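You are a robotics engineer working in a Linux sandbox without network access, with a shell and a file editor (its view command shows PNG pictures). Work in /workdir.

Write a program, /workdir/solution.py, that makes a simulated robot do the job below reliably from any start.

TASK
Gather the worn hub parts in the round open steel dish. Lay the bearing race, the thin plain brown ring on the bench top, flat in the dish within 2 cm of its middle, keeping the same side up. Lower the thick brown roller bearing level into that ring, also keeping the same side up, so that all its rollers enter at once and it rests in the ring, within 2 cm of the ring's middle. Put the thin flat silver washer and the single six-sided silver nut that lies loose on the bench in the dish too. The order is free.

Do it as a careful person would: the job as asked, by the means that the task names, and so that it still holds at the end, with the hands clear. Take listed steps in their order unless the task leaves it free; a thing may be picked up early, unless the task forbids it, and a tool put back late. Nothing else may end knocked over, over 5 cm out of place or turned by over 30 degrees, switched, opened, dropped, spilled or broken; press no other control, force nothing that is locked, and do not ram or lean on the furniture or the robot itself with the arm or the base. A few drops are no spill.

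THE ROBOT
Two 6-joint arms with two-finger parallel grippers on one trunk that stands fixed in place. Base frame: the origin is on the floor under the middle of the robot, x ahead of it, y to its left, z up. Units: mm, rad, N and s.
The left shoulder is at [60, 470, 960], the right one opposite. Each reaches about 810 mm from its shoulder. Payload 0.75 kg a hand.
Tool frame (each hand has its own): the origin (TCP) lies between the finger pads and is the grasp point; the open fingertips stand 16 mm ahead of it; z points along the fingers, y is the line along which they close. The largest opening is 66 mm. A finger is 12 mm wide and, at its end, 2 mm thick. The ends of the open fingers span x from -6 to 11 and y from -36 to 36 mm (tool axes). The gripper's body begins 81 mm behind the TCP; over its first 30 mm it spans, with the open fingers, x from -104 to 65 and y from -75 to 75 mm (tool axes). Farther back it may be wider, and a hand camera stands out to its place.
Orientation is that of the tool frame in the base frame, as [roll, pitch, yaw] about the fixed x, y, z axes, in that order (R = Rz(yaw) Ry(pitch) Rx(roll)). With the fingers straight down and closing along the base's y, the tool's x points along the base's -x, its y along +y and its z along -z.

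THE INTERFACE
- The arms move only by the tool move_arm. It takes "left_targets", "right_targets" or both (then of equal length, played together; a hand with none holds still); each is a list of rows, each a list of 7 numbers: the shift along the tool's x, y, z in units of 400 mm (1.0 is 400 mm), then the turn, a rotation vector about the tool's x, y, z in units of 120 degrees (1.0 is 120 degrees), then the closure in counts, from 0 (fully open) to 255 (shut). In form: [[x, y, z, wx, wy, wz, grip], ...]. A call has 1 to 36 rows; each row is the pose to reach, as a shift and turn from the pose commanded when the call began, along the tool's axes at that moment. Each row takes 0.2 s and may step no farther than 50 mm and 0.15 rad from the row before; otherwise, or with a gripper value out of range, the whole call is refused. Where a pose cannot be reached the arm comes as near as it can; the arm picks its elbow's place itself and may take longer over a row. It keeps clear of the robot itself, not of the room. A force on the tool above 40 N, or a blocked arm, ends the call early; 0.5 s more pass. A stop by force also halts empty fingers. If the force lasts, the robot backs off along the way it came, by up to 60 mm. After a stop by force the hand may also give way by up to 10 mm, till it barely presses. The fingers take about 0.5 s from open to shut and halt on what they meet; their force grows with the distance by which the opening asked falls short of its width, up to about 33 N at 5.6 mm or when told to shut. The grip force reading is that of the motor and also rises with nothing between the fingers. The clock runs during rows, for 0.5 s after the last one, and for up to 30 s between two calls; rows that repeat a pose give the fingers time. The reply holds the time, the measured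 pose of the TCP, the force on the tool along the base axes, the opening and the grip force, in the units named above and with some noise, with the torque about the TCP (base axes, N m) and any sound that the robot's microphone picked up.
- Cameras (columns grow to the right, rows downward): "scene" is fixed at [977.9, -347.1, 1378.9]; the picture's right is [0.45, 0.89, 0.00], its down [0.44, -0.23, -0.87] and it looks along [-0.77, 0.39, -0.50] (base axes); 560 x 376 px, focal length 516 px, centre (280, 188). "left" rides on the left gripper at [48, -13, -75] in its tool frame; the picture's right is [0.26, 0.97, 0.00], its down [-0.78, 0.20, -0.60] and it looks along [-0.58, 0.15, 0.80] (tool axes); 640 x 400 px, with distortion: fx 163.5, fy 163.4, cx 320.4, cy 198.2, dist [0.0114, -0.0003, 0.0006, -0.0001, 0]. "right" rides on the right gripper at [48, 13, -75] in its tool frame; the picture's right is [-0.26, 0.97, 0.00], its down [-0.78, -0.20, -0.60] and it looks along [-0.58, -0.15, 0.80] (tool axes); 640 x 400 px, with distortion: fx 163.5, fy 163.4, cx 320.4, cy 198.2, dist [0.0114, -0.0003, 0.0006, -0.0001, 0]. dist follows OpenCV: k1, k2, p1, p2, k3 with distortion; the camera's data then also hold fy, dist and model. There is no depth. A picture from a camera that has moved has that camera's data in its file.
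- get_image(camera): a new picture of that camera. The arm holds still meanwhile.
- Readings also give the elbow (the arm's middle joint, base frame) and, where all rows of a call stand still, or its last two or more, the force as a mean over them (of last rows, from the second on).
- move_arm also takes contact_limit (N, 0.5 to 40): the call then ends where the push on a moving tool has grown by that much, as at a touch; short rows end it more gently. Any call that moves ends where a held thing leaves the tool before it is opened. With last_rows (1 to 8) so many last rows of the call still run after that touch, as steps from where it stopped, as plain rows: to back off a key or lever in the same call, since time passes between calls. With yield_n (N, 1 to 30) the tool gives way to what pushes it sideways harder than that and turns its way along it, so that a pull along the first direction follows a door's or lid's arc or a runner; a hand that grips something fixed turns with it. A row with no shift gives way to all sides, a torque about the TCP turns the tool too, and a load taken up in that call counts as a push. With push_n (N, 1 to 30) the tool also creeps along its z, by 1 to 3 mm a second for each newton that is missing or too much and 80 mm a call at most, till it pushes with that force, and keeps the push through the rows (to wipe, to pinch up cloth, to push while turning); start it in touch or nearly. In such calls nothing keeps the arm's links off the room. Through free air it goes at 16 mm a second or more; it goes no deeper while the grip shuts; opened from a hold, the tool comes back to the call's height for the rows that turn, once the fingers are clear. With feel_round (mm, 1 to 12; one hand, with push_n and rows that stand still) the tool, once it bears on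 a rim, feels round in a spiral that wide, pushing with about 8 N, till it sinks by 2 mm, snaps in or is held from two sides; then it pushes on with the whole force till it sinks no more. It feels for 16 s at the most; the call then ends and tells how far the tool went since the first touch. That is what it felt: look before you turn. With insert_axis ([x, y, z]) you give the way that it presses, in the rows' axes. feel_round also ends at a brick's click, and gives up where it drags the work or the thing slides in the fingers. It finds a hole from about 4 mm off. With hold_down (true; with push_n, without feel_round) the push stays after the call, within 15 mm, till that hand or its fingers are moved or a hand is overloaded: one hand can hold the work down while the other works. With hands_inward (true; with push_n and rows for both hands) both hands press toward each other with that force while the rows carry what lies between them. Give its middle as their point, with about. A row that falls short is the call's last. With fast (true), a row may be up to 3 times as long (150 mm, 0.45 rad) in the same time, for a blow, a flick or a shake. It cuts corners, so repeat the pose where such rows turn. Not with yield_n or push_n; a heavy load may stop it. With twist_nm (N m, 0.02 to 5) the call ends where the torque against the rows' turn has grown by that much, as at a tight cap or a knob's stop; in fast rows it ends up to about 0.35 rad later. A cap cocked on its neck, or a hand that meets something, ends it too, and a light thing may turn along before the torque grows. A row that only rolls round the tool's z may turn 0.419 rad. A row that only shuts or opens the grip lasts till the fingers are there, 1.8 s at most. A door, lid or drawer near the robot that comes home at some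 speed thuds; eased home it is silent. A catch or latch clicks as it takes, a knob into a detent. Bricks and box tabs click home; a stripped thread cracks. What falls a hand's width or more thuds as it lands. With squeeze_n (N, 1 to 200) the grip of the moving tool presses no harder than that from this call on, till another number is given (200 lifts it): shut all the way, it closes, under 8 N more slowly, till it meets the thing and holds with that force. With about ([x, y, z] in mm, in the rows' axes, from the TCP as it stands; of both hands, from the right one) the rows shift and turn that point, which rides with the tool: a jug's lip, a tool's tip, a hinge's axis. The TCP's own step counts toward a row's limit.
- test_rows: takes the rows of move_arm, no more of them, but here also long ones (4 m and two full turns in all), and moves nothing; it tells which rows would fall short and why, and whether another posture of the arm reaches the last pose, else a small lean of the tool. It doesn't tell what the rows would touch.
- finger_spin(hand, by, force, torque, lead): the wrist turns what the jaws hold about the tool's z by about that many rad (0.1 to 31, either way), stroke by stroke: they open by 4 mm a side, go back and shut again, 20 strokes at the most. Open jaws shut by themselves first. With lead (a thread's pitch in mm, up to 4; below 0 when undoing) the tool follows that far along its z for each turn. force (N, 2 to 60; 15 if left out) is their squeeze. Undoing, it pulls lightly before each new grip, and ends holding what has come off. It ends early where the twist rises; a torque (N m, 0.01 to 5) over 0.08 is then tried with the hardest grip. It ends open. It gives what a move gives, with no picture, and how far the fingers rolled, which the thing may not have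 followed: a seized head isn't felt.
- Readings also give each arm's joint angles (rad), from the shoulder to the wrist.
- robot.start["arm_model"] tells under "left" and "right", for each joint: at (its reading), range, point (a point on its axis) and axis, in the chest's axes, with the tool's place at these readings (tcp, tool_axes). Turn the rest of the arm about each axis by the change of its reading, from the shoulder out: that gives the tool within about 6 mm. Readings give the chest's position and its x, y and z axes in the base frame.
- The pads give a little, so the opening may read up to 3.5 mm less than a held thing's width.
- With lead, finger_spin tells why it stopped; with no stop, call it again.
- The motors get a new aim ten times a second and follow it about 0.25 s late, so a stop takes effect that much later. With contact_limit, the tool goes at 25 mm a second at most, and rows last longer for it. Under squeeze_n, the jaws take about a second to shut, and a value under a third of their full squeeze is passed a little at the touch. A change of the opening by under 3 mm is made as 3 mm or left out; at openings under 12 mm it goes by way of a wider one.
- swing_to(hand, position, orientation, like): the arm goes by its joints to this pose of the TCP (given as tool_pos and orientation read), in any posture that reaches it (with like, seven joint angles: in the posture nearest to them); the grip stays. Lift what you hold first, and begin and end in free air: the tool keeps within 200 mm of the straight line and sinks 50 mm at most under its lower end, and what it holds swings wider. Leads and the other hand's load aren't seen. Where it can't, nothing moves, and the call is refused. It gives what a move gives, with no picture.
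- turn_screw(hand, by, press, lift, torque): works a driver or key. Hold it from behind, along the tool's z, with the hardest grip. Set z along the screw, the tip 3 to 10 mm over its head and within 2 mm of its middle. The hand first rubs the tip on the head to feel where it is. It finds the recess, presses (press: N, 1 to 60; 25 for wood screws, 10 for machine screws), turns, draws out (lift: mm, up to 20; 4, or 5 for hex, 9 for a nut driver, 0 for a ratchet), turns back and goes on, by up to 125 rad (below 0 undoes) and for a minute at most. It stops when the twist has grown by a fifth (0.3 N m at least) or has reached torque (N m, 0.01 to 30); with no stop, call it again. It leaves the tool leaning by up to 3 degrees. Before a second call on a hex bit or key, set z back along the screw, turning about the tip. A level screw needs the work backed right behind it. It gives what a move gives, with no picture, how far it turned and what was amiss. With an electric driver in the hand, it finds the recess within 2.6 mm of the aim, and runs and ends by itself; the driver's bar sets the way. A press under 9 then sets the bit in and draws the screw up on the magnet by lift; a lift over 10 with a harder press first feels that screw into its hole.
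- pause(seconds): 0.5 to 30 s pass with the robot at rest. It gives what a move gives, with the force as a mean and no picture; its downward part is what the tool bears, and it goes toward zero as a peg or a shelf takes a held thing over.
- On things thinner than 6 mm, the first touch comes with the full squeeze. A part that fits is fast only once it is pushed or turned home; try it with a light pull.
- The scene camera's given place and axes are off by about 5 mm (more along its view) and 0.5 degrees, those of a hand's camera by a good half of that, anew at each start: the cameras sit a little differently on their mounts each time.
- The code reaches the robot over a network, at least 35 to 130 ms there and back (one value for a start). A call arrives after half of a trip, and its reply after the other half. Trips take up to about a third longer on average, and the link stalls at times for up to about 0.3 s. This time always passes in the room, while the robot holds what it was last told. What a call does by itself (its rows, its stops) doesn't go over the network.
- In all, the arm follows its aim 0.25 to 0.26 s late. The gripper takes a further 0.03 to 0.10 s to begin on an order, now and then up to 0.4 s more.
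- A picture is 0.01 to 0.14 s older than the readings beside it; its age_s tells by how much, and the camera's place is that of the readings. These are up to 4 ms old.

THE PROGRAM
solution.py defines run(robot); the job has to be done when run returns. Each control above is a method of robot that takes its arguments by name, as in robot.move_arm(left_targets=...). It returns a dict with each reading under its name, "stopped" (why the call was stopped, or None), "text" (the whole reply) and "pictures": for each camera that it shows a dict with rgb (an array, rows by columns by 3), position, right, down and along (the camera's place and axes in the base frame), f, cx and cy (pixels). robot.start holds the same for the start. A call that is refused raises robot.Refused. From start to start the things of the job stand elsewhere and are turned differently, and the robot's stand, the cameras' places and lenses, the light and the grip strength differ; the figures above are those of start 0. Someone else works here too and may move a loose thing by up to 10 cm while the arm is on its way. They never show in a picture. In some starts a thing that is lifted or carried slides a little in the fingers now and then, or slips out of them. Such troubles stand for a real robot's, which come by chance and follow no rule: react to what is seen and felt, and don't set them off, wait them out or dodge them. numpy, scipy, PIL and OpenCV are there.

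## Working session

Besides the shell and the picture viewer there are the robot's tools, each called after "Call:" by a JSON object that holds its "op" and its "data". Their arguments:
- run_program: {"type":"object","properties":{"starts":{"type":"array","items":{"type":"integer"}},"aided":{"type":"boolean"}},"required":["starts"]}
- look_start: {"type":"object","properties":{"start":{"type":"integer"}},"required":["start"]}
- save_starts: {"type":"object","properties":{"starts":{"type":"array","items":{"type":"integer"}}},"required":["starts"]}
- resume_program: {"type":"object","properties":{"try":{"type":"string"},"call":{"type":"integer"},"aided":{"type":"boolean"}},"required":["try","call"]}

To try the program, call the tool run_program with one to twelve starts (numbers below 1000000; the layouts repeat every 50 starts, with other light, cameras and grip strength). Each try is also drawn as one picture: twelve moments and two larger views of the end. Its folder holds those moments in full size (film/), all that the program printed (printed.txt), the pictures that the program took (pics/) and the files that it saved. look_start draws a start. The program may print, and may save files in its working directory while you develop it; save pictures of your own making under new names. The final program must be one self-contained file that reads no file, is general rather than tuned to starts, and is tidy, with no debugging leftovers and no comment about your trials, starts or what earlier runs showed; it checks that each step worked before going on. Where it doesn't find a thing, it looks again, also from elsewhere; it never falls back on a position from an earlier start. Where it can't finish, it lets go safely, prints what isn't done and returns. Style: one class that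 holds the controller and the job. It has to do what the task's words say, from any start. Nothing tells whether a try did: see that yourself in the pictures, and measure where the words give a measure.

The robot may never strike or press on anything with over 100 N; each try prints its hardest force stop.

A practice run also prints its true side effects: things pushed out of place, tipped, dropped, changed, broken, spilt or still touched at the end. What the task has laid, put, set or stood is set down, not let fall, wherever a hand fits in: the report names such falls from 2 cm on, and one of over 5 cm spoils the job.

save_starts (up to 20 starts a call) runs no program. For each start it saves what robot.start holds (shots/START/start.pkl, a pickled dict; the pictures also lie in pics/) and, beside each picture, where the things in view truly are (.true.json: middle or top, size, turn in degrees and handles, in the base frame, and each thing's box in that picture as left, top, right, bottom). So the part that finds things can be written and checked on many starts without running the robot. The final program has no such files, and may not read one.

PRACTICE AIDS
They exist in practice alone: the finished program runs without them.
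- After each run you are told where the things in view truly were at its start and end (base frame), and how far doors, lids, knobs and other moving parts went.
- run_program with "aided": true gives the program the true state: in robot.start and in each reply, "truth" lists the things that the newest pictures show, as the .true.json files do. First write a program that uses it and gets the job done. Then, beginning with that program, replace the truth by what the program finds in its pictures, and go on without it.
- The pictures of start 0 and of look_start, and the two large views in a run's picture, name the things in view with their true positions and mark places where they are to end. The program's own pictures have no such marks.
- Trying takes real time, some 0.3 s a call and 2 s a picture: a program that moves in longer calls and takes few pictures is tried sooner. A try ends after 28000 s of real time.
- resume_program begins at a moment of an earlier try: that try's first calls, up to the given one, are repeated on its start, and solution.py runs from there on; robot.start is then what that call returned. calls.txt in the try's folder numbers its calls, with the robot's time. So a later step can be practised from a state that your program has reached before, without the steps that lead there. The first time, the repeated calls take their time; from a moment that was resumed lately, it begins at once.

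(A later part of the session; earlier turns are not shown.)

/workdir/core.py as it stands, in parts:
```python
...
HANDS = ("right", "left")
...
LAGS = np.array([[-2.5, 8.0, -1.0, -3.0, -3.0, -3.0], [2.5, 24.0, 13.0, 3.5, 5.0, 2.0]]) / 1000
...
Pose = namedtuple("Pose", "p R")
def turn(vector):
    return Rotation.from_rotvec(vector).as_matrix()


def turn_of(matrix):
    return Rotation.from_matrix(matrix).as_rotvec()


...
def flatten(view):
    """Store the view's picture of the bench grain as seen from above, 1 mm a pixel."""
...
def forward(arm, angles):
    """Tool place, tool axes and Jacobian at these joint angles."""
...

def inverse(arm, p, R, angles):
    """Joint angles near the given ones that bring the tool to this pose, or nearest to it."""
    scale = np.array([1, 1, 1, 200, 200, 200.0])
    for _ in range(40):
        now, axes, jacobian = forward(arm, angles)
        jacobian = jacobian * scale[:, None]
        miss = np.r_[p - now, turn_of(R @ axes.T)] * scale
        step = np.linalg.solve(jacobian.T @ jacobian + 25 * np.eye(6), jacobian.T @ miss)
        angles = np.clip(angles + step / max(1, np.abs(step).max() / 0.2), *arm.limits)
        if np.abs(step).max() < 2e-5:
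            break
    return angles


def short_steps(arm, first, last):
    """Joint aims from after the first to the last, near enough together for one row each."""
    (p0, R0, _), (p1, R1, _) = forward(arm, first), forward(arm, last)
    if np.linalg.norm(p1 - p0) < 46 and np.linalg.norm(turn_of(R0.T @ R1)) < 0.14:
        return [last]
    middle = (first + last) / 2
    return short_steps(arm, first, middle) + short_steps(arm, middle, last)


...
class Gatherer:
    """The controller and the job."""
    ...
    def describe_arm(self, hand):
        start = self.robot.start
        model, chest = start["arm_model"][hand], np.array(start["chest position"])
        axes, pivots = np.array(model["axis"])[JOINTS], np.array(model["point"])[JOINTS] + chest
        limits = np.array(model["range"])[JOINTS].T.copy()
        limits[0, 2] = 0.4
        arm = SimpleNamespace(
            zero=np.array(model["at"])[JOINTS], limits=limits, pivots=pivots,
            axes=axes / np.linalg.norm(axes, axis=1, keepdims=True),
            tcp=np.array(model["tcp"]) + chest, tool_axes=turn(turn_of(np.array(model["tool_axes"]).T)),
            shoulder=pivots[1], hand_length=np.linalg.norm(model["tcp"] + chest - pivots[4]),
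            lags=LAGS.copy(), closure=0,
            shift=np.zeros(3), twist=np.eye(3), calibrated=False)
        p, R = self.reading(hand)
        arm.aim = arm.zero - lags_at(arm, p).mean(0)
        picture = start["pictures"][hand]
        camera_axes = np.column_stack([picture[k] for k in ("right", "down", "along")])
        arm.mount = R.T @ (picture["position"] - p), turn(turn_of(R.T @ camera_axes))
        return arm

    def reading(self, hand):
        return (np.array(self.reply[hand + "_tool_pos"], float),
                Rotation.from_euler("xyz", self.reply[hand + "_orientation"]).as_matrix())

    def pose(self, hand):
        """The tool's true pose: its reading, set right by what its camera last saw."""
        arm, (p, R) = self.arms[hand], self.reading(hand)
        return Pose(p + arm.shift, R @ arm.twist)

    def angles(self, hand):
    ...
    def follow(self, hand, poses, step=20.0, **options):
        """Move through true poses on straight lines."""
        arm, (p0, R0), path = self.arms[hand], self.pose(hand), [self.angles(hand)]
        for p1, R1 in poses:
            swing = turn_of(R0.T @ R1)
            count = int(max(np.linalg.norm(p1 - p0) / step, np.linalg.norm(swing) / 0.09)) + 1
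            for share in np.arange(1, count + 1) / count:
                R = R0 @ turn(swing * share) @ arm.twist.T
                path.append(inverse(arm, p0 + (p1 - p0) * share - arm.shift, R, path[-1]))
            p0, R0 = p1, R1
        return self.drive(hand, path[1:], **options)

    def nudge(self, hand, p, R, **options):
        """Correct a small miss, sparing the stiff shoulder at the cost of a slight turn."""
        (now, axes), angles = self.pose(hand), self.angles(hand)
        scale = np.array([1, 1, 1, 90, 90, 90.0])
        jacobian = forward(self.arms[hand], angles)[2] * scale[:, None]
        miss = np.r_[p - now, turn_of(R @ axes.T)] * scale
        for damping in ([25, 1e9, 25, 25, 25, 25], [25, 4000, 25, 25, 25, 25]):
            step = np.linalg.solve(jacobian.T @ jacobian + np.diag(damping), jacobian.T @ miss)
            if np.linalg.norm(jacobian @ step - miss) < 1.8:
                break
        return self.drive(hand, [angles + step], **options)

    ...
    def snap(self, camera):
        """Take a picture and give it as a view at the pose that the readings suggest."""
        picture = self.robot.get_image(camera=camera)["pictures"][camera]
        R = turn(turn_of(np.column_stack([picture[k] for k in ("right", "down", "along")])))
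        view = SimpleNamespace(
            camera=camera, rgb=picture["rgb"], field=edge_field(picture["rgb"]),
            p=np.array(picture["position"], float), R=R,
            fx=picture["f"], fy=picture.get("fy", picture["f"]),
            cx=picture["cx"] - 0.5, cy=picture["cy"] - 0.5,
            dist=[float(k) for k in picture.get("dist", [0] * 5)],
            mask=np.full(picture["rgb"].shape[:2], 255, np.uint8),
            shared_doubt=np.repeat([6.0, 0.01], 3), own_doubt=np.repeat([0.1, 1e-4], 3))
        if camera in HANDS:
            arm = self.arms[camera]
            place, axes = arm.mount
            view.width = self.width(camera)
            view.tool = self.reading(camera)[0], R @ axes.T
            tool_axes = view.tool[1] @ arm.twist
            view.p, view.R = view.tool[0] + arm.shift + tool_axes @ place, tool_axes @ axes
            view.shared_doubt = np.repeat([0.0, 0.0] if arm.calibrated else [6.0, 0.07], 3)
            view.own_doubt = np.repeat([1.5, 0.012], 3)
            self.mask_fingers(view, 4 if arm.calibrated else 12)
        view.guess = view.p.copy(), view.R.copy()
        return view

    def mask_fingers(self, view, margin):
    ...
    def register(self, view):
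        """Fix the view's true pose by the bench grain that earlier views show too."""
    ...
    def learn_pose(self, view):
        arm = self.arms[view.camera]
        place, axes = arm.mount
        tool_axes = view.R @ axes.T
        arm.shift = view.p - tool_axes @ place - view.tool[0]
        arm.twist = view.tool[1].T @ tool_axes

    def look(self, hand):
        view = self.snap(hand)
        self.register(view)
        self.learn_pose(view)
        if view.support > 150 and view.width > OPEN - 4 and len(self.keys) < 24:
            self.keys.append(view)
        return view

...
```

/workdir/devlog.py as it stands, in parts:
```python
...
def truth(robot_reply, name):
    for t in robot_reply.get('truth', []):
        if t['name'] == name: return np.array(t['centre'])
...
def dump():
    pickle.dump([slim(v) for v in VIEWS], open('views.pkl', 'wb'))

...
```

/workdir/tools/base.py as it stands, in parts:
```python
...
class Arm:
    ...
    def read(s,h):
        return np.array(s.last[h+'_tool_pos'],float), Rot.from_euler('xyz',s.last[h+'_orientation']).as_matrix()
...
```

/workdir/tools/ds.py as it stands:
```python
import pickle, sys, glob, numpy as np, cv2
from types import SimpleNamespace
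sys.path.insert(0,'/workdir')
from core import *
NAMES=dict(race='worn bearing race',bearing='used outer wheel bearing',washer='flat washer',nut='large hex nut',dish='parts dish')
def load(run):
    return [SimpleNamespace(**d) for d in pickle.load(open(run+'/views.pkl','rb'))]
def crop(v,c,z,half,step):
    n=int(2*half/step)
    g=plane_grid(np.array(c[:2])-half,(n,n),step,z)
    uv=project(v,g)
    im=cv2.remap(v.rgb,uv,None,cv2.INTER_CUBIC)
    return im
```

```bash
cd /workdir && cat > tools/tr.py <<'E'
import sys
from ds import *
np.set_printoptions(precision=0,suppress=True)
V=load('/workdir/runs/'+sys.argv[1]); a,b=int(sys.argv[2]),int(sys.argv[3]); names=sys.argv[4:] or ['dish','race','bearing']
for v in V:
    if a<=v.call<=b:
        s='%3d %-14s'%(v.call,v.tag)
        for n in names:
            t=v.truth.get(NAMES[n],{}); p=v.poses.get(n)
            s+=' | %s T%s t%s B%s'%(n[0],np.array(t.get('centre')),t.get('tilt'),None if p is None else p[0])
        print(s)
E
cd tools; python3 tr.py 016_start25 60 106; python3 tr.py 016_start4 58 220
```

```text
 63 put race       | d T[560.  20. 921.] t0 B[559.  19. 900.] | r T[554.  21. 961.] t4 BNone | b T[ 517. -272.  908.] t0 B[ 516. -271.  900.]
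 67 put race       | d T[560.  20. 921.] t0 B[559.  19. 900.] | r T[549.  20. 927.] t1 BNone | b T[ 517. -272.  908.] t0 B[ 516. -271.  900.]
 72 confirm race   | d T[560.  20. 921.] t0 B[559.  19. 900.] | r T[551.  19. 921.] t0 B[549.  19. 914.] | b T[ 517. -272.  908.] t0 B[ 516. -271.  900.]
 75 pick bearing   | d T[560.  20. 921.] t0 B[559.  19. 900.] | r T[551.  19. 921.] t0 B[550.  18. 914.] | b T[ 517. -272.  908.] t0 B[ 516. -271.  900.]
 78 pick bearing   | d T[560.  20. 921.] t0 B[559.  19. 900.] | r T[551.  19. 921.] t0 B[550.  18. 914.] | b T[ 517. -272.  908.] t0 B[ 516. -271.  900.]
 84 put bearing    | d T[560.  20. 921.] t0 B[559.  19. 900.] | r T[551.  19. 921.] t0 B[550.  18. 914.] | b T[561.  22. 974.] t5 BNone
 85 put bearing    | d T[560.  20. 921.] t0 B[559.  19. 900.] | r T[551.  19. 921.] t0 B[550.  18. 914.] | b T[561.  22. 974.] t6 BNone
 87 put bearing    | d T[560.  20. 921.] t0 B[559.  19. 900.] | r T[551.  19. 921.] t0 B[550.  18. 914.] | b T[563.  22. 977.] t6 BNone
 88 put bearing    | d T[560.  20. 921.] t0 B[559.  19. 900.] | r T[551.  19. 921.] t0 B[550.  18. 914.] | b T[563.  22. 977.] t6 BNone
 92 put bearing    | d T[560.  20. 921.] t0 B[559.  19. 900.] | r T[551.  19. 921.] t0 B[550.  18. 914.] | b T[565.  23. 957.] t6 BNone
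 93 put bearing    | d T[560.  20. 921.] t0 B[559.  19. 900.] | r T[551.  19. 921.] t0 B[550.  18. 914.] | b T[565.  23. 957.] t6 BNone
 98 confirm bearing | d T[560.  20. 921.] t0 B[559.  19. 900.] | r T[551.  19. 921.] t0 B[550.  18. 914.] | b T[566.  23. 936.] t0 B[550.  18. 914.]
100 confirm bearing | d T[560.  20. 921.] t0 B[559.  19. 900.] | r T[551.  19. 921.] t0 B[550.  18. 914.] | b T[566.  23. 936.] t0 B[550.  18. 914.]
102 confirm bearing | d T[560.  20. 921.] t0 B[559.  19. 900.] | r T[551.  19. 921.] t0 B[550.  18. 914.] | b T[566.  23. 936.] t0 B[550.  18. 914.]
104 hunt bearing   | d T[560.  20. 921.] t0 B[559.  19. 900.] | r T[551.  19. 921.] t0 B[550.  18. 914.] | b T[566.  23. 936.] t0 BNone
106 hunt bearing   | d T[560.  20. 921.] t0 B[559.  19. 900.] | r T[551.  19. 921.] t0 B[550.  18. 914.] | b T[566.  23. 936.] t0 BNone
 62 put race       | d T[583.  12. 921.] t0 B[587.  15. 900.] | r T[583.   4. 962.] t1 BNone | b T[ 532. -249.  908.] t0 B[ 537. -249.  900.]
 64 put race       | d T[583.  12. 921.] t0 B[587.  15. 900.] | r T[579.   3. 925.] t0 BNone | b T[ 532. -249.  908.] t0 B[ 537. -249.  900.]
 65 put race       | d T[583.  12. 921.] t0 B[587.  15. 900.] | r T[579.   3. 924.] t0 BNone | b T[ 532. -249.  908.] t0 B[ 537. -249.  900.]
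 70 confirm race   | d T[583.  12. 921.] t0 B[587.  15. 900.] | r T[581.   1. 921.] t0 B[582.   6. 914.] | b T[ 532. -249.  908.] t0 B[ 537. -249.  900.]
 73 pick bearing   | d T[583.  12. 921.] t0 B[586.  15. 900.] | r T[581.   1. 921.] t0 B[584.   4. 914.] | b T[ 532. -249.  908.] t0 B[ 537. -249.  900.]
 75 pick bearing   | d T[583.  12. 921.] t0 B[586.  15. 900.] | r T[581.   1. 921.] t0 B[584.   4. 914.] | b T[ 532. -249.  908.] t0 B[ 537. -249.  900.]
 81 put bearing    | d T[583.  12. 921.] t0 B[586.  15. 900.] | r T[581.   1. 921.] t0 B[584.   4. 914.] | b T[573.   0. 953.] t3 BNone
 84 put bearing    | d T[583.  12. 921.] t0 B[586.  15. 900.] | r T[581.   1. 921.] t0 B[584.   4. 914.] | b T[577.   2. 937.] t4 BNone
 85 put bearing    | d T[583.  12. 921.] t0 B[586.  15. 900.] | r T[581.   1. 921.] t0 B[584.   4. 914.] | b T[577.   2. 937.] t4 BNone
 87 put bearing    | d T[583.  12. 921.] t0 B[586.  15. 900.] | r T[581.   1. 921.] t0 B[584.   4. 914.] | b T[575.  -1. 948.] t2 BNone
 88 put bearing    | d T[583.  12. 921.] t0 B[586.  15. 900.] | r T[581.   1. 921.] t0 B[584.   4. 914.] | b T[575.  -1. 948.] t2 BNone
 90 put bearing    | d T[583.  12. 921.] t0 B[586.  15. 900.] | r T[581.   1. 921.] t0 B[584.   4. 914.] | b T[575.   1. 945.] t4 BNone
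 94 put bearing    | d T[583.  12. 921.] t0 B[586.  15. 900.] | r T[581.   1. 921.] t0 B[584.   4. 914.] | b T[577.   1. 936.] t4 BNone
 95 put bearing    | d T[583.  12. 921.] t0 B[586.  15. 900.] | r T[581.   1. 921.] t0 B[584.   4. 914.] | b T[577.   1. 935.] t5 BNone
 98 put bearing    | d T[583.  12. 921.] t0 B[586.  15. 900.] | r T[577.   1. 921.] t0 B[584.   4. 914.] | b T[575.  -1. 953.] t13 BNone
 99 put bearing    | d T[583.  12. 921.] t0 B[586.  15. 900.] | r T[577.   1. 921.] t0 B[584.   4. 914.] | b T[575.  -1. 953.] t13 BNone
101 put bearing    | d T[583.  12. 921.] t0 B[586.  15. 900.] | r T[573.   1. 921.] t0 B[584.   4. 914.] | b T[414. -48. 961.] t12 BNone
102 put bearing    | d T[583.  12. 921.] t0 B[586.  15. 900.] | r T[573.   1. 921.] t0 B[584.   4. 914.] | b T[414. -48. 962.] t12 BNone
105 put bearing    | d T[583.  12. 921.] t0 B[586.  15. 900.] | r T[573.   1. 921.] t0 B[584.   4. 914.] | b T[421. -50. 924.] t12 BNone
106 put bearing    | d T[583.  12. 921.] t0 B[586.  15. 900.] | r T[573.   1. 921.] t0 B[584.   4. 914.] | b T[421. -50. 923.] t12 BNone
111 confirm bearing | d T[583.  12. 921.] t0 B[586.  15. 900.] | r T[573.   1. 921.] t0 B[584.   4. 914.] | b T[423. -48. 908.] t0 B[422. -49. 900.]
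114 pick bearing   | d T[583.  12. 921.] t0 B[586.  15. 900.] | r T[573.   1. 921.] t0 B[584.   4. 914.] | b T[423. -48. 908.] t0 B[425. -47. 900.]
116 pick bearing   | d T[583.  12. 921.] t0 B[586.  15. 900.] | r T[573.   1. 921.] t0 B[584.   4. 914.] | b T[423. -48. 908.] t0 B[425. -48. 900.]
121 put bearing    | d T[583.  12. 921.] t0 B[586.  15. 900.] | r T[573.   1. 921.] t0 B[584.   4. 914.] | b T[582.   4. 961.] t0 BNone
123 put bearing    | d T[583.  12. 921.] t0 B[586.  15. 900.] | r T[573.   1. 921.] t0 B[576.  10. 914.] | b T[574.  -1. 957.] t1 BNone
125 put bearing    | d T[583.  12. 921.] t0 B[588.  19. 900.] | r T[573.   1. 921.] t0 B[575.   7. 914.] | b T[572.   1. 938.] t1 BNone
131 confirm bearing | d T[583.  12. 921.] t0 B[586.  15. 900.] | r T[572.   3. 921.] t0 B[575.   7. 914.] | b T[571.   5. 930.] t19 B[575.   7. 914.]
134 pick bearing   | d T[583.  12. 921.] t0 B[586.  15. 900.] | r T[572.   3. 921.] t0 B[575.   6. 914.] | b T[571.   5. 930.] t19 B[572.  11. 925.]
137 pick bearing   | d T[583.  12. 921.] t0 B[585.  14. 900.] | r T[572.   3. 921.] t0 B[575.   6. 914.] | b T[571.   5. 930.] t19 B[571.   9. 924.]
141 pick bearing   | d T[583.  12. 921.] t0 B[586.  15. 900.] | r T[572.   3. 921.] t0 B[575.   6. 914.] | b T[571.   5. 930.] t19 B[572.  10. 923.]
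149 put bearing    | d T[583.  12. 921.] t0 B[587.  13. 900.] | r T[572.   2. 921.] t0 B[575.   6. 914.] | b T[570.   5. 948.] t18 BNone
155 put bearing    | d T[583.  12. 921.] t0 B[586.  15. 900.] | r T[572.   2. 921.] t0 B[575.   5. 914.] | b T[569.   1. 938.] t1 BNone
156 put bearing    | d T[583.  12. 921.] t0 B[586.  15. 900.] | r T[572.   2. 921.] t0 B[575.   5. 914.] | b T[569.   1. 938.] t1 BNone
162 confirm bearing | d T[583.  12. 921.] t0 B[586.  15. 900.] | r T[573.   2. 921.] t0 B[575.   5. 914.] | b T[570.   3. 930.] t19 B[575.   5. 914.]
164 pick bearing   | d T[583.  12. 921.] t0 B[586.  15. 900.] | r T[573.   2. 921.] t0 B[575.   5. 914.] | b T[570.   3. 930.] t19 B[570.   8. 924.]
166 pick bearing   | d T[583.  12. 921.] t0 B[586.  15. 900.] | r T[573.   2. 921.] t0 B[576.   5. 914.] | b T[570.   3. 930.] t19 B[570.   7. 924.]
175 put bearing    | d T[583.  12. 921.] t0 B[586.  15. 900.] | r T[572.   3. 921.] t0 B[576.   5. 914.] | b T[572.   4. 950.] t2 BNone
178 put bearing    | d T[583.  12. 921.] t0 B[585.  18. 900.] | r T[572.   3. 921.] t0 B[574.  10. 914.] | b T[572.   4. 933.] t1 BNone
183 confirm bearing | d T[583.  12. 921.] t0 B[585.  18. 900.] | r T[572.   3. 921.] t0 B[574.  10. 914.] | b T[572.   3. 926.] t1 B[574.  10. 914.]
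185 pick bearing   | d T[583.  12. 921.] t0 B[586.  15. 900.] | r T[572.   3. 921.] t0 B[574.  10. 914.] | b T[572.   3. 926.] t1 B[576.   4. 918.]
187 pick bearing   | d T[583.  12. 921.] t0 B[586.  15. 900.] | r T[572.   3. 921.] t0 B[574.  10. 914.] | b T[572.   3. 926.] t1 B[576.   5. 918.]
195 hunt bearing   | d T[583.  12. 921.] t0 B[588.  18. 900.] | r T[573.   3. 921.] t0 B[574.  10. 914.] | b T[573.   3. 926.] t1 BNone
197 hunt bearing   | d T[583.  12. 921.] t0 B[588.  18. 900.] | r T[573.   3. 921.] t0 B[574.  10. 914.] | b T[573.   3. 926.] t1 BNone
200 pick bearing   | d T[583.  12. 921.] t0 B[586.  15. 900.] | r T[573.   3. 921.] t0 B[574.  10. 914.] | b T[573.   3. 926.] t1 B[577.   5. 918.]
202 pick bearing   | d T[583.  12. 921.] t0 B[585.  14. 900.] | r T[573.   3. 921.] t0 B[574.  10. 914.] | b T[573.   3. 926.] t1 B[577.   6. 918.]
210 put bearing    | d T[583.  12. 921.] t0 B[586.  15. 900.] | r T[572.   4. 921.] t0 B[574.  10. 914.] | b T[568.   8. 954.] t2 BNone
214 put bearing    | d T[583.  12. 921.] t0 B[586.  15. 900.] | r T[572.   4. 921.] t0 B[575.   6. 914.] | b T[573.   6. 940.] t1 BNone
219 confirm bearing | d T[583.  12. 921.] t0 B[586.  15. 900.] | r T[572.   6. 921.] t0 B[575.   6. 914.] | b T[572.   6. 926.] t1 B[575.   6. 914.]
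```

```bash
cd /workdir && grep " look " runs/016_start25/out.txt | sed -n '8,22p'; grep " look " runs/016_start4/out.txt | sed -n '10,36p'; cat > /tmp/v.py <<'E'
import sys; sys.path.insert(0,'/workdir/tools')
from ds import *
ims=[]
for a in sys.argv[1:]:
    run,c=a.split(':'); V=load('/workdir/runs/'+run)
    v=[v for v in V if v.call==int(c)][0]
    im=v.rgb.copy(); im[v.mask==0]=im[v.mask==0]//2+np.array([0,0,60],np.uint8); ims.append(im)
cv2.imwrite('/tmp/o.png',np.concatenate([np.concatenate(ims[k:k+2],1) for k in range(0,len(ims),2)],0)[...,::-1])
E
python3 /tmp/v.py 016_start25:84 016_start25:92 016_start4:81 016_start4:84
```

```text
   43 look l sup 523 shift [-0.7 -1.5 -1.5] twist [-0.6  0.3  3.5] cpu 0.6
   47 look l sup 206 shift [-0.6 -1.8 -1.5] twist [-0.6  0.3  3.6] cpu 0.5
   52 look l sup 1296 shift [-0.8 -1.7 -2. ] twist [-0.7  0.3  3.5] cpu 0.8
   54 look l sup 1040 shift [-0.5 -2.7 -2.4] twist [0.2 1.1 3.7] cpu 0.6
   58 look l sup 846 shift [-0.9 -2.9 -2.1] twist [0.3 1.  3.8] cpu 0.5
   63 look l sup 1065 shift [-0.6 -1.6 -1.8] twist [-0.6  0.4  3.5] cpu 0.8
   67 look l sup 474 shift [-0.5 -1.8 -1.9] twist [-0.6  0.5  3.6] cpu 0.5
   72 look l sup 1544 shift [-0.4 -1.8 -2.1] twist [-0.6  0.4  3.5] cpu 1.0
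   75 look r sup 1563 shift [-6.9 -7.9 -9.7] twist [-0.3  4.9  5. ] cpu 0.7
   78 look r sup 1291 shift [ -6.2 -11.3  -9.1] twist [0.3 4.4 5.7] cpu 0.6
   84 look r sup 0 shift [ -6.2 -11.3  -9.1] twist [0.3 4.4 5.7] cpu 0.5
   87 look r sup 0 shift [ -6.2 -11.3  -9.1] twist [0.3 4.4 5.7] cpu 0.6
   92 look r sup 0 shift [ -6.2 -11.3  -9.1] twist [0.3 4.4 5.7] cpu 0.5
   98 look r sup 0 shift [ -6.2 -11.3  -9.1] twist [0.3 4.4 5.7] cpu 0.7
  100 look r sup 0 shift [ -6.2 -11.3  -9.1] twist [0.3 4.4 5.7] cpu 0.7
   53 look l sup 729 shift [2.2 1.3 1.9] twist [-0.7 -0.5  3.1] cpu 0.6
   55 look l sup 934 shift [-0.4  2.  -2.2] twist [0.  1.  3.3] cpu 0.5
   57 look l sup 956 shift [-0.5  1.2 -2.3] twist [0.1 0.9 3.4] cpu 0.6
   62 look l sup 427 shift [2.3 0.6 1.3] twist [-0.7 -0.4  3.3] cpu 0.6
   64 look l sup 242 shift [ 1.8 -0.   1.1] twist [-0.6 -0.3  3.4] cpu 0.5
   70 look l sup 1051 shift [1.9 0.6 2. ] twist [-0.6 -0.4  3.2] cpu 0.7
   73 look r sup 1378 shift [4.6 9.7 6.7] twist [-1.  -2.7 -6.1] cpu 0.7
   75 look r sup 1116 shift [ 5.4 10.6  5.7] twist [-1.1 -2.6 -6.2] cpu 0.6
   81 look r sup 0 shift [ 5.4 10.6  5.7] twist [-1.1 -2.6 -6.2] cpu 0.7
   84 look r sup 0 shift [ 5.4 10.6  5.7] twist [-1.1 -2.6 -6.2] cpu 0.5
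   87 look r sup 0 shift [ 5.4 10.6  5.7] twist [-1.1 -2.6 -6.2] cpu 0.5
   90 look r sup 0 shift [ 5.4 10.6  5.7] twist [-1.1 -2.6 -6.2] cpu 0.6
   94 look r sup 0 shift [ 5.4 10.6  5.7] twist [-1.1 -2.6 -6.2] cpu 0.6
   98 look r sup 0 shift [ 5.4 10.6  5.7] twist [-1.1 -2.6 -6.2] cpu 0.6
  101 look r sup 1250 shift [-0.9 12.   6.1] twist [-1.  -2.7 -6. ] cpu 0.7
  105 look r sup 698 shift [-1.3 13.1  4.8] twist [-1.3 -2.5 -6.2] cpu 0.5
  111 look r sup 1579 shift [-1.  11.1  6.5] twist [-1.1 -2.8 -5.8] cpu 0.9
  114 look l sup 790 shift [-0.4 -0.2 -1.6] twist [0.  0.9 3.3] cpu 0.7
  116 look l sup 722 shift [-0.7 -0.8 -1.8] twist [0.1 0.8 3.4] cpu 0.7
  121 look l sup 152 shift [-0.8  7.3  0.5] twist [-1.3  0.3  2.7] cpu 0.7
  123 look l sup 196 shift [ 0.1  4.  -0.6] twist [-0.9  0.4  3. ] cpu 0.7
  125 look l sup 200 shift [ 0.8  0.2 -1.1] twist [-0.4  0.5  3.5] cpu 0.6
  131 look l sup 415 shift [ 0.6  0.4 -0.6] twist [-0.4  0.6  3.5] cpu 0.7
  134 look r sup 877 shift [-0.2  8.8  1.1] twist [ 1.1 -1.2 -6.3] cpu 0.8
  137 look l sup 769 shift [1.8 0.9 1.1] twist [-0.9  0.1  3.1] cpu 0.7
  141 look l sup 405 shift [2.1 0.6 0.4] twist [-0.9  0.1  3.1] cpu 0.6
  149 look l sup 290 shift [ 2.6  0.6 -0.5] twist [-0.6  0.5  3.1] cpu 0.6
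```

View /tmp/o.png

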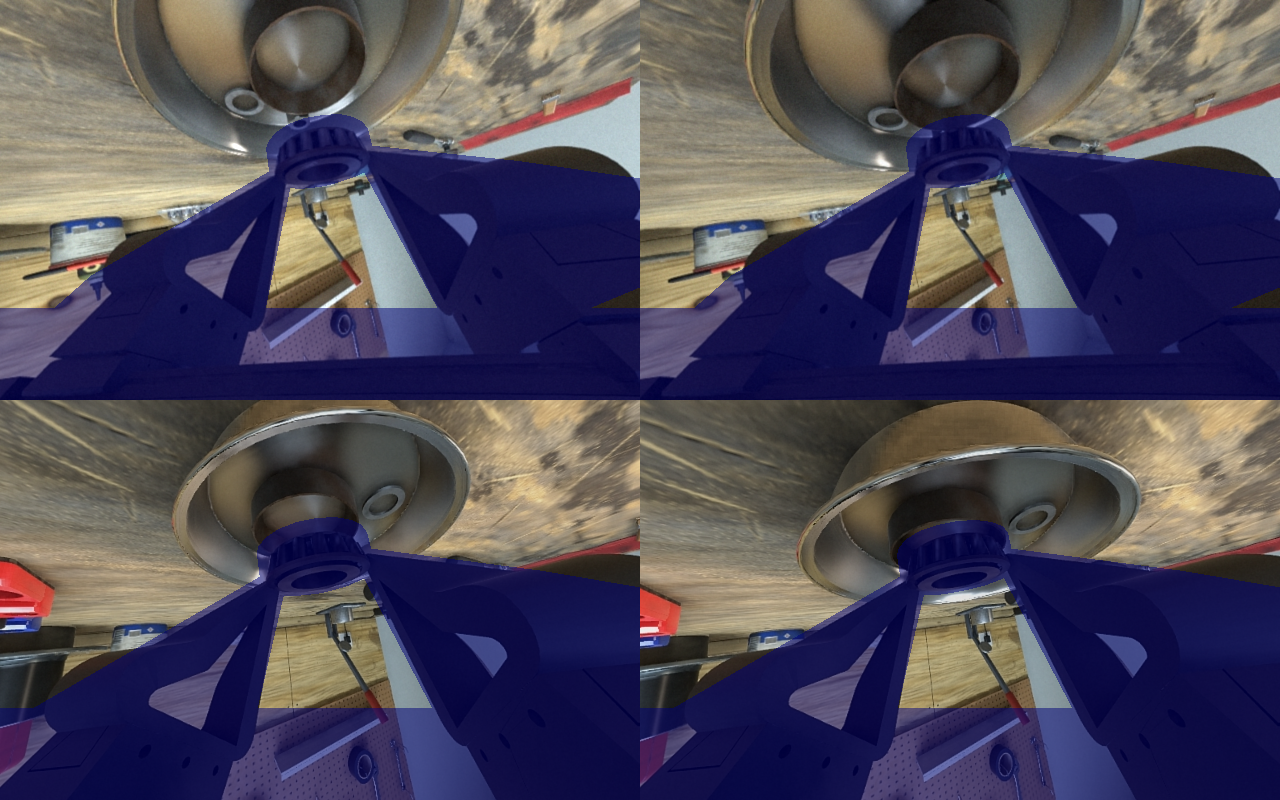

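```bash
cd /workdir && grep -c "sup 0 " runs/01[0-6]*/out.txt | grep -v ":0"; cat > tools/jo.py <<'E'
import sys
from ds import *
import core
np.set_printoptions(precision=1,suppress=True,linewidth=200)
def data(run):
    k=int(run.split('start')[-1]); st=pickle.load(open('/workdir/shots/%d/start.pkl'%k,'rb'))
    g=Gatherer(SimpleNamespace(start=st)); V=load(run); D={h:[] for h in HANDS}; mounts=V[-1].mounts
    for v in V:
        if v.camera in HANDS and v.support>250:
            arm=g.arms[v.camera]; place,axes=mounts[v.camera]
            R=v.R@axes.T; p=v.p-R@place
            q=inverse(arm,*v.tool,inverse(arm,*v.tool,arm.zero))
            J=forward(arm,q)[2]
            D[v.camera].append((v.call,v.tag,q,J,v.tool[1],np.r_[p-v.tool[0],turn_of(R@v.tool[1].T)],v.width))
    return D
if __name__=='__main__':
  for run in sys.argv[1:]:
    D=data('/workdir/runs/'+run)
    for h in HANDS:
        d=D[h]
        if len(d)<6: continue
        W=np.array([1,1,1,200,200,200.])
        A=np.vstack([np.hstack([J,np.block([[R,0*R],[0*R,R]]),np.eye(6)[:,:3]])*W[:,None] for _,_,q,J,R,e,w in d]); b=np.concatenate([x[5]*W for x in d])
        S=np.r_[[0.05]*6,[2]*3,[0.01]*3,[3]*3]
        x=S*np.linalg.solve((A*S).T@(A*S)+np.eye(15),(A*S).T@b); r=(b-A@x).reshape(-1,6)/W; r[:,3:]=np.degrees(r[:,3:])
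        print(run,h,len(d),'offsets deg',np.degrees(x[:6]),'rms',r.std(0),'max',np.abs(r).max(0))
        if len(sys.argv)<3:
            for dd,rr in zip(d,r): print('   ',dd[0],dd[1],dd[2],rr)
E
cd tools; python3 jo.py 016_start25 016_start4 016_start0 016_start24 016_start26 016_start28 015_start20 015_start23
```

```text
runs/010_start0/out.txt:1
runs/012_start0/out.txt:1
runs/013_start17/out.txt:2
runs/015_start21/out.txt:1
runs/016_start0/out.txt:3
runs/016_start25/out.txt:6
runs/016_start27/out.txt:1
runs/016_start28/out.txt:1
runs/016_start4/out.txt:6
016_start25 right 18 offsets deg [-1.8 -0.4 -0.1  5.7 -0.8  0.5] rms [0.5 0.6 0.7 0.1 0.1 0.1] max [0.7 1.1 1.8 0.3 0.2 0.2]
016_start25 left 25 offsets deg [ 0.4  0.2 -0.2 -0.8  0.6 -2.7] rms [0.2 0.3 0.3 0.  0.  0. ] max [0.5 0.6 0.6 0.1 0.1 0.1]
016_start4 right 10 offsets deg [ 1.5  0.7 -1.  -3.3 -0.1 -2.9] rms [0.5 0.4 0.6 0.  0.1 0. ] max [0.9 0.7 1.1 0.1 0.1 0.1]
016_start4 left 30 offsets deg [-0.   0.2 -0.4 -1.2  0.2 -2.4] rms [0.5 0.7 0.4 0.  0.1 0.1] max [1.  2.3 0.9 0.1 0.4 0.4]
016_start0 right 65 offsets deg [ 0.2 -0.1  0.4 -0.9 -0.9 -3.5] rms [0.2 0.3 0.5 0.1 0.  0. ] max [0.7 0.8 1.2 0.2 0.1 0.1]
016_start0 left 24 offsets deg [-0.1  0.   0.2 -0.   1.4  1.2] rms [0.2 0.2 0.3 0.1 0.  0. ] max [0.4 0.6 0.7 0.1 0.1 0.1]
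016_start24 right 7 offsets deg [ 1.   0.  -0.1 -2.1 -1.3  2.4] rms [0.1 0.3 0.4 0.  0.1 0. ] max [0.3 0.5 0.8 0.1 0.1 0.1]
016_start24 left 27 offsets deg [ 0.9  0.3 -0.3 -3.7  1.4 -1.3] rms [0.4 0.2 0.3 0.  0.  0. ] max [0.8 0.5 0.7 0.1 0.1 0.1]
016_start26 right 32 offsets deg [-0.4 -0.2  0.2  1.4  0.9 -1.5] rms [0.2 0.3 0.3 0.  0.  0. ] max [0.7 0.6 0.6 0.1 0.1 0.1]
016_start28 right 12 offsets deg [ 0.4 -0.1 -0.6 -0.3 -0.1  2.8] rms [0.4 0.5 0.6 0.  0.  0. ] max [0.7 0.9 1.1 0.1 0.1 0.1]
016_start28 left 15 offsets deg [ 0.6  0.5 -0.9 -2.3  2.4 -0.2] rms [0.3 0.5 0.4 0.  0.  0. ] max [0.6 0.8 0.7 0.  0.  0. ]
015_start20 right 27 offsets deg [ 0.8  0.2  0.1 -2.5 -0.1 -0.9] rms [0.4 0.3 0.4 0.1 0.1 0. ] max [0.8 0.8 1.  0.2 0.1 0.1]
015_start23 right 28 offsets deg [-0.7 -0.1 -0.1  2.1  0.9  0.8] rms [0.2 0.2 0.2 0.  0.  0. ] max [0.6 0.4 0.6 0.1 0.1 0.1]
```

```bash
cd /workdir && cp core.py tools/core_v4.py && python3 - <<'E'
s=open('core.py').read()
def rep(a,b):
    global s
    assert s.count(a)==1,(s.count(a),a)
    s=s.replace(a,b)
rep('''def inverse(arm, p, R, angles):
    """Joint angles near the given ones that bring the tool to this pose, or nearest to it."""
    scale = np.array([1, 1, 1, 200, 200, 200.0])
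''','''def inverse(arm, p, R, angles, limits=(-9, 9)):
    """Joint angles near the given ones that bring the tool to this pose, or nearest to it."""
    scale = np.array([1, 1, 1, 200, 200, 200.0])
''')
rep('''np.abs(step).max() / 0.2), *arm.limits)''','''np.abs(step).max() / 0.2), *limits)''')
rep('''def short_steps(arm, first, last):''','''def true_pose(arm, angles):
    """The tool's pose at these joint readings, set right by what the hand's camera has shown."""
    p, R, _ = forward(arm, angles + arm.bias)
    return Pose(p + arm.shift, R @ arm.twist)


def fit_bias(arm):
    """The errors of the joint readings that best explain where the camera has found the tool."""
    scale = np.array([1, 1, 1, 400, 400, 400.0])
    doubt = np.repeat([0.04, 2.0, 0.01, 4.0], [6, 3, 3, 3])
    normal, pull = np.diag(doubt ** -2), np.zeros(15)
    for angles, seen in arm.fixes[-24:]:
        p, R, jacobian = forward(arm, angles + arm.bias)
        miss = (np.r_[seen.p - p, turn_of(seen.R @ R.T)] + jacobian @ arm.bias) * scale
        slopes = np.hstack([jacobian, np.kron(np.eye(2), R), np.eye(6, 3)]) * scale[:, None]
        normal += slopes.T @ slopes
        pull += slopes.T @ miss
    return np.linalg.solve(normal, pull)[:6]


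def short_steps(arm, first, last):''')
rep('''            lags=LAGS.copy(), closure=0,
            shift=np.zeros(3), twist=np.eye(3), calibrated=False)''','''            lags=LAGS.copy(), closure=0,
            fixes=[], bias=np.zeros(6), shift=np.zeros(3), twist=np.eye(3))''')
rep('''        """The tool's true pose: its reading, set right by what its camera last saw."""
        arm, (p, R) = self.arms[hand], self.reading(hand)
        return Pose(p + arm.shift, R @ arm.twist)
''','''        return true_pose(self.arms[hand], self.angles(hand))
''')
rep('''                R = R0 @ turn(swing * share) @ arm.twist.T
                path.append(inverse(arm, p0 + (p1 - p0) * share - arm.shift, R, path[-1]))
''','''                p, R = p0 + (p1 - p0) * share - arm.shift, R0 @ turn(swing * share) @ arm.twist.T
                path.append(inverse(arm, p, R, path[-1] + arm.bias, arm.limits) - arm.bias)
''')
rep('''        jacobian = forward(self.arms[hand], angles)[2] * scale[:, None]
''','''        jacobian = forward(self.arms[hand], angles + self.arms[hand].bias)[2] * scale[:, None]
''')
rep('''            view.tool = self.reading(camera)[0], R @ axes.T
            tool_axes = view.tool[1] @ arm.twist
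            view.p, view.R = view.tool[0] + arm.shift + tool_axes @ place, tool_axes @ axes
            view.shared_doubt = np.repeat([0.0, 0.0] if arm.calibrated else [6.0, 0.07], 3)
            view.own_doubt = np.repeat([1.5, 0.012], 3)
            self.mask_fingers(view, 4 if arm.calibrated else 12)
''','''            view.angles = inverse(arm, self.reading(camera)[0], R @ axes.T, self.angles(camera))
            tool = true_pose(arm, view.angles)
            view.p, view.R = tool.p + tool.R @ place, tool.R @ axes
            view.shared_doubt = np.repeat([0.0, 0.0] if arm.fixes else [6.0, 0.07], 3)
            view.own_doubt = np.repeat([0.7, 0.003] if arm.fixes else [1.5, 0.012], 3)
            self.mask_fingers(view, 4 if arm.fixes else 12)
''')
rep('''        arm = self.arms[view.camera]
        place, axes = arm.mount
        tool_axes = view.R @ axes.T
        arm.shift = view.p - tool_axes @ place - view.tool[0]
        arm.twist = view.tool[1].T @ tool_axes
''','''        arm = self.arms[view.camera]
        place, axes = arm.mount
        seen = Pose(view.p - view.R @ axes.T @ place, view.R @ axes.T)
        arm.fixes.append((view.angles, seen))
        arm.bias = fit_bias(arm)
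        p, R, _ = forward(arm, view.angles + arm.bias)
        arm.shift, arm.twist = seen.p - p, R.T @ seen.R
''')
rep('''                self.learn_pose(view)
                self.arms[view.camera].calibrated = True
''','''                self.learn_pose(view)
''')
open('core.py','w').write(s)
E
cat > tools/rp.py <<'E'
"""replay looks with the new prior"""
import sys
from ds import *
import core
from multiprocessing import Pool
np.set_printoptions(precision=1,suppress=True,linewidth=200)
def one(run):
    k=int(run.split('start')[-1]); st=pickle.load(open('/workdir/shots/%d/start.pkl'%k,'rb'))
    g=Gatherer(SimpleNamespace(start=st)); V=load('/workdir/runs/'+run); out=[]
    for h in HANDS: g.arms[h].mount=V[-1].mounts[h]
    for v in V:
        if v.camera in HANDS and not hasattr(v,'angles'):
            arm=g.arms[v.camera]; v.angles=inverse(arm,*v.tool,inverse(arm,*v.tool,arm.zero,arm.limits))
    for v in V[:7]:
        flatten(v); g.keys.append(v)
        if v.camera in HANDS: g.learn_pose(v)
    for v in V[7:60]:
        if v.camera not in HANDS: continue
        arm=g.arms[v.camera]; place,axes=arm.mount; old=v.support
        t=true_pose(arm,v.angles); v.p,v.R=t.p+t.R@place,t.R@axes; v.guess=v.p.copy(),v.R.copy(); v.own_doubt=np.repeat([0.7,0.003],3)
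        if v.tag.startswith('put'): g.mask_fingers(v,4)
        g.register(v)
        R=v.R@axes.T; e=np.r_[v.p-R@place-t.p,np.degrees(turn_of(R@t.R.T))]
        out.append((run,v.call,v.camera[0],v.tag,len(arm.fixes),old,v.support,e))
        if v.support>200: g.learn_pose(v)
        if v.support>150 and v.width>62 and len(g.keys)<24: g.keys.append(v)
    return out
if __name__=='__main__':
    R=sum(Pool(2).map(one,sys.argv[1:],1),[]); pickle.dump(R,open('/tmp/rp.pkl','wb'))
    for r in R:
        if r[6]<250 or r[5]<100 or np.linalg.norm(r[7][:3])>2.5: print(*r)
    for lo,hi in ((1,150),(150,300),(300,600),(600,9999)):
        for first in (True,False):
            e=np.array([r[7] for r in R if lo<=r[6]<hi and (r[4]<4)==first])
            if len(e): print(lo,hi,'first' if first else 'later',len(e),'rms',np.sqrt((e**2).mean(0)).round(2).tolist(),'max',np.abs(e).max(0))
E
cd tools; time python3 rp.py 016_start25 016_start4 016_start27 016_start28 015_start21 016_start0 015_start18 015_start22
```

```text
016_start25 28 l put washer 6 0 0 [ 0. -0.  0. -0.  0.  0.]
016_start25 47 l put nut 10 206 196 [ 0.3 -0.   0.  -0.   0.   0. ]
016_start25 84 r put bearing 5 0 222 [-1.4 -1.8 -0.1  0.2 -0.  -0.1]
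016_start25 87 r put bearing 6 0 229 [ 0.4 -0.4  0.3  0.1 -0.  -0. ]
016_start25 92 r put bearing 7 0 0 [0. 0. 0. 0. 0. 0.]
016_start25 98 r confirm bearing 7 0 448 [ 1.   0.4 -0.1  0.   0.   0.1]
016_start25 100 r confirm bearing 8 0 315 [-0.5 -0.4 -1.2  0.1  0.  -0.1]
016_start4 48 l put nut 11 106 107 [-0.3 -0.1 -0.2  0.   0.  -0.1]
016_start4 64 l put race 15 242 242 [-0.5 -0.2 -0.2  0.   0.  -0. ]
016_start4 81 r put bearing 5 0 158 [ 1.2  2.5  0.2 -0.1  0.  -0. ]
016_start4 84 r put bearing 5 0 87 [ 1.2  2.3  0.5 -0.  -0.   0. ]
016_start4 87 r put bearing 5 0 0 [ 0.  0.  0.  0. -0. -0.]
016_start4 90 r put bearing 5 0 135 [ 1.2  2.5  0.4 -0.1  0.  -0. ]
016_start4 94 r put bearing 5 0 86 [ 1.2  2.2  0.4 -0.1  0.   0. ]
016_start4 98 r put bearing 5 0 34 [ 0.8  1.7  1.  -0.1 -0.  -0.1]
016_start4 121 l put bearing 19 152 181 [-0.6  5.6  0.6 -0.2 -0.2  0.9]
016_start4 123 l put bearing 19 196 205 [ 1.1  2.4  0.4  0.  -0.1  0.3]
016_start4 125 l put bearing 20 200 204 [ 0.2 -1.3 -0.4 -0.   0.  -0.1]
016_start4 134 r pick bearing 8 877 878 [1.  1.8 1.4 0.  0.  0. ]
016_start4 155 l put bearing 25 17 0 [0. 0. 0. 0. 0. 0.]
016_start4 175 l put bearing 28 134 158 [-0.2  0.6 -0.2 -0.   0.1  0.1]
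016_start4 178 l put bearing 28 57 0 [ 0.  0.  0. -0. -0. -0.]
016_start27 38 l pick nut 3 893 893 [ 4.5  1.5  0.4  0.2 -0.2  0.2]
016_start27 49 l put nut 6 0 0 [ 0. -0.  0. -0. -0. -0.]
016_start28 43 r pick nut 3 1446 1445 [ 1.5  1.   3.   0.3 -0.1 -0.2]
016_start28 53 r put nut 6 0 0 [ 0.  0.  0.  0. -0.  0.]
015_start21 28 r put washer 6 0 0 [ 0. -0.  0. -0.  0.  0.]
015_start21 46 r put nut 10 38 0 [ 0. -0.  0.  0. -0.  0.]
016_start0 141 r put washer 38 14 0 [ 0. -0.  0.  0.  0. -0.]
1 150 later 5 rms [1.01, 1.98, 0.57, 0.08, 0.02, 0.09] max [1.2 2.5 1.  0.1 0.  0.1]
150 300 later 14 rms [0.71, 1.94, 0.41, 0.09, 0.06, 0.28] max [1.4 5.6 1.1 0.2 0.2 0.9]
300 600 later 30 rms [0.6, 0.58, 0.34, 0.05, 0.06, 0.05] max [1.7 1.6 1.2 0.2 0.3 0.1]
600 9999 first 13 rms [1.51, 0.93, 0.96, 0.15, 0.14, 0.11] max [4.5 2.  3.  0.3 0.3 0.2]
600 9999 later 173 rms [0.45, 0.51, 0.49, 0.05, 0.04, 0.06] max [2.1 1.8 1.7 0.3 0.2 0.4]
real	1m57.497s
user	3m29.733s
sys	0m4.068s
```

```bash
cd /workdir/tools && python3 - <<'E'
from ds import *
np.set_printoptions(precision=2,suppress=True)
V=load('/workdir/runs/016_start4')
for v in V:
    if v.call in (125,137,141,155,166,178):
        print(v.call,'tool y',v.tool[1][:,1],'z',v.tool[1][:,2],'bearing normal',v.poses['bearing'][1][:,2] if 'bearing' in v.poses else None, v.truth[NAMES['bearing']])
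E
python3 /tmp/v.py 016_start4:125 016_start4:131 016_start4:134 016_start4:155 016_start4:162 016_start4:166
```

```text
125 tool y [ 0.87  0.49 -0.05] z [ 0.35 -0.68 -0.64] bearing normal None {'name': 'used outer wheel bearing', 'centre': [572.0, 1.0, 938.0], 'size': [57.0, 56.0, 17.0], 'yaw': -26.0, 'tilt': 1, 'foot_top_z': [929.0, 947.0]}
137 tool y [0.65 0.76 0.03] z [ 0.49 -0.38 -0.79] bearing normal [ 0.17 -0.26  0.95] {'name': 'used outer wheel bearing', 'centre': [571.0, 5.0, 930.0], 'size': [57.0, 56.0, 17.0], 'yaw': -24.0, 'tilt': 19, 'foot_top_z': [909.0, 950.0]}
141 tool y [0.65 0.76 0.02] z [ 0.49 -0.4  -0.78] bearing normal [ 0.17 -0.25  0.95] {'name': 'used outer wheel bearing', 'centre': [571.0, 5.0, 930.0], 'size': [57.0, 56.0, 17.0], 'yaw': -24.0, 'tilt': 19, 'foot_top_z': [909.0, 950.0]}
155 tool y [ 0.99  0.16 -0.05] z [ 0.11 -0.82 -0.56] bearing normal None {'name': 'used outer wheel bearing', 'centre': [569.0, 1.0, 938.0], 'size': [57.0, 56.0, 17.0], 'yaw': -66.0, 'tilt': 1, 'foot_top_z': [929.0, 947.0]}
166 tool y [ 0.61  0.76 -0.24] z [ 0.38 -0.54 -0.75] bearing normal [ 0.32 -0.02  0.95] {'name': 'used outer wheel bearing', 'centre': [570.0, 3.0, 930.0], 'size': [57.0, 56.0, 17.0], 'yaw': -69.0, 'tilt': 19, 'foot_top_z': [909.0, 951.0]}
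178 tool y [ 0.99  0.14 -0.05] z [ 0.09 -0.82 -0.57] bearing normal None {'name': 'used outer wheel bearing', 'centre': [572.0, 4.0, 933.0], 'size': [57.0, 56.0, 17.0], 'yaw': -109.0, 'tilt': 1, 'foot_top_z': [924.0, 942.0]}
```

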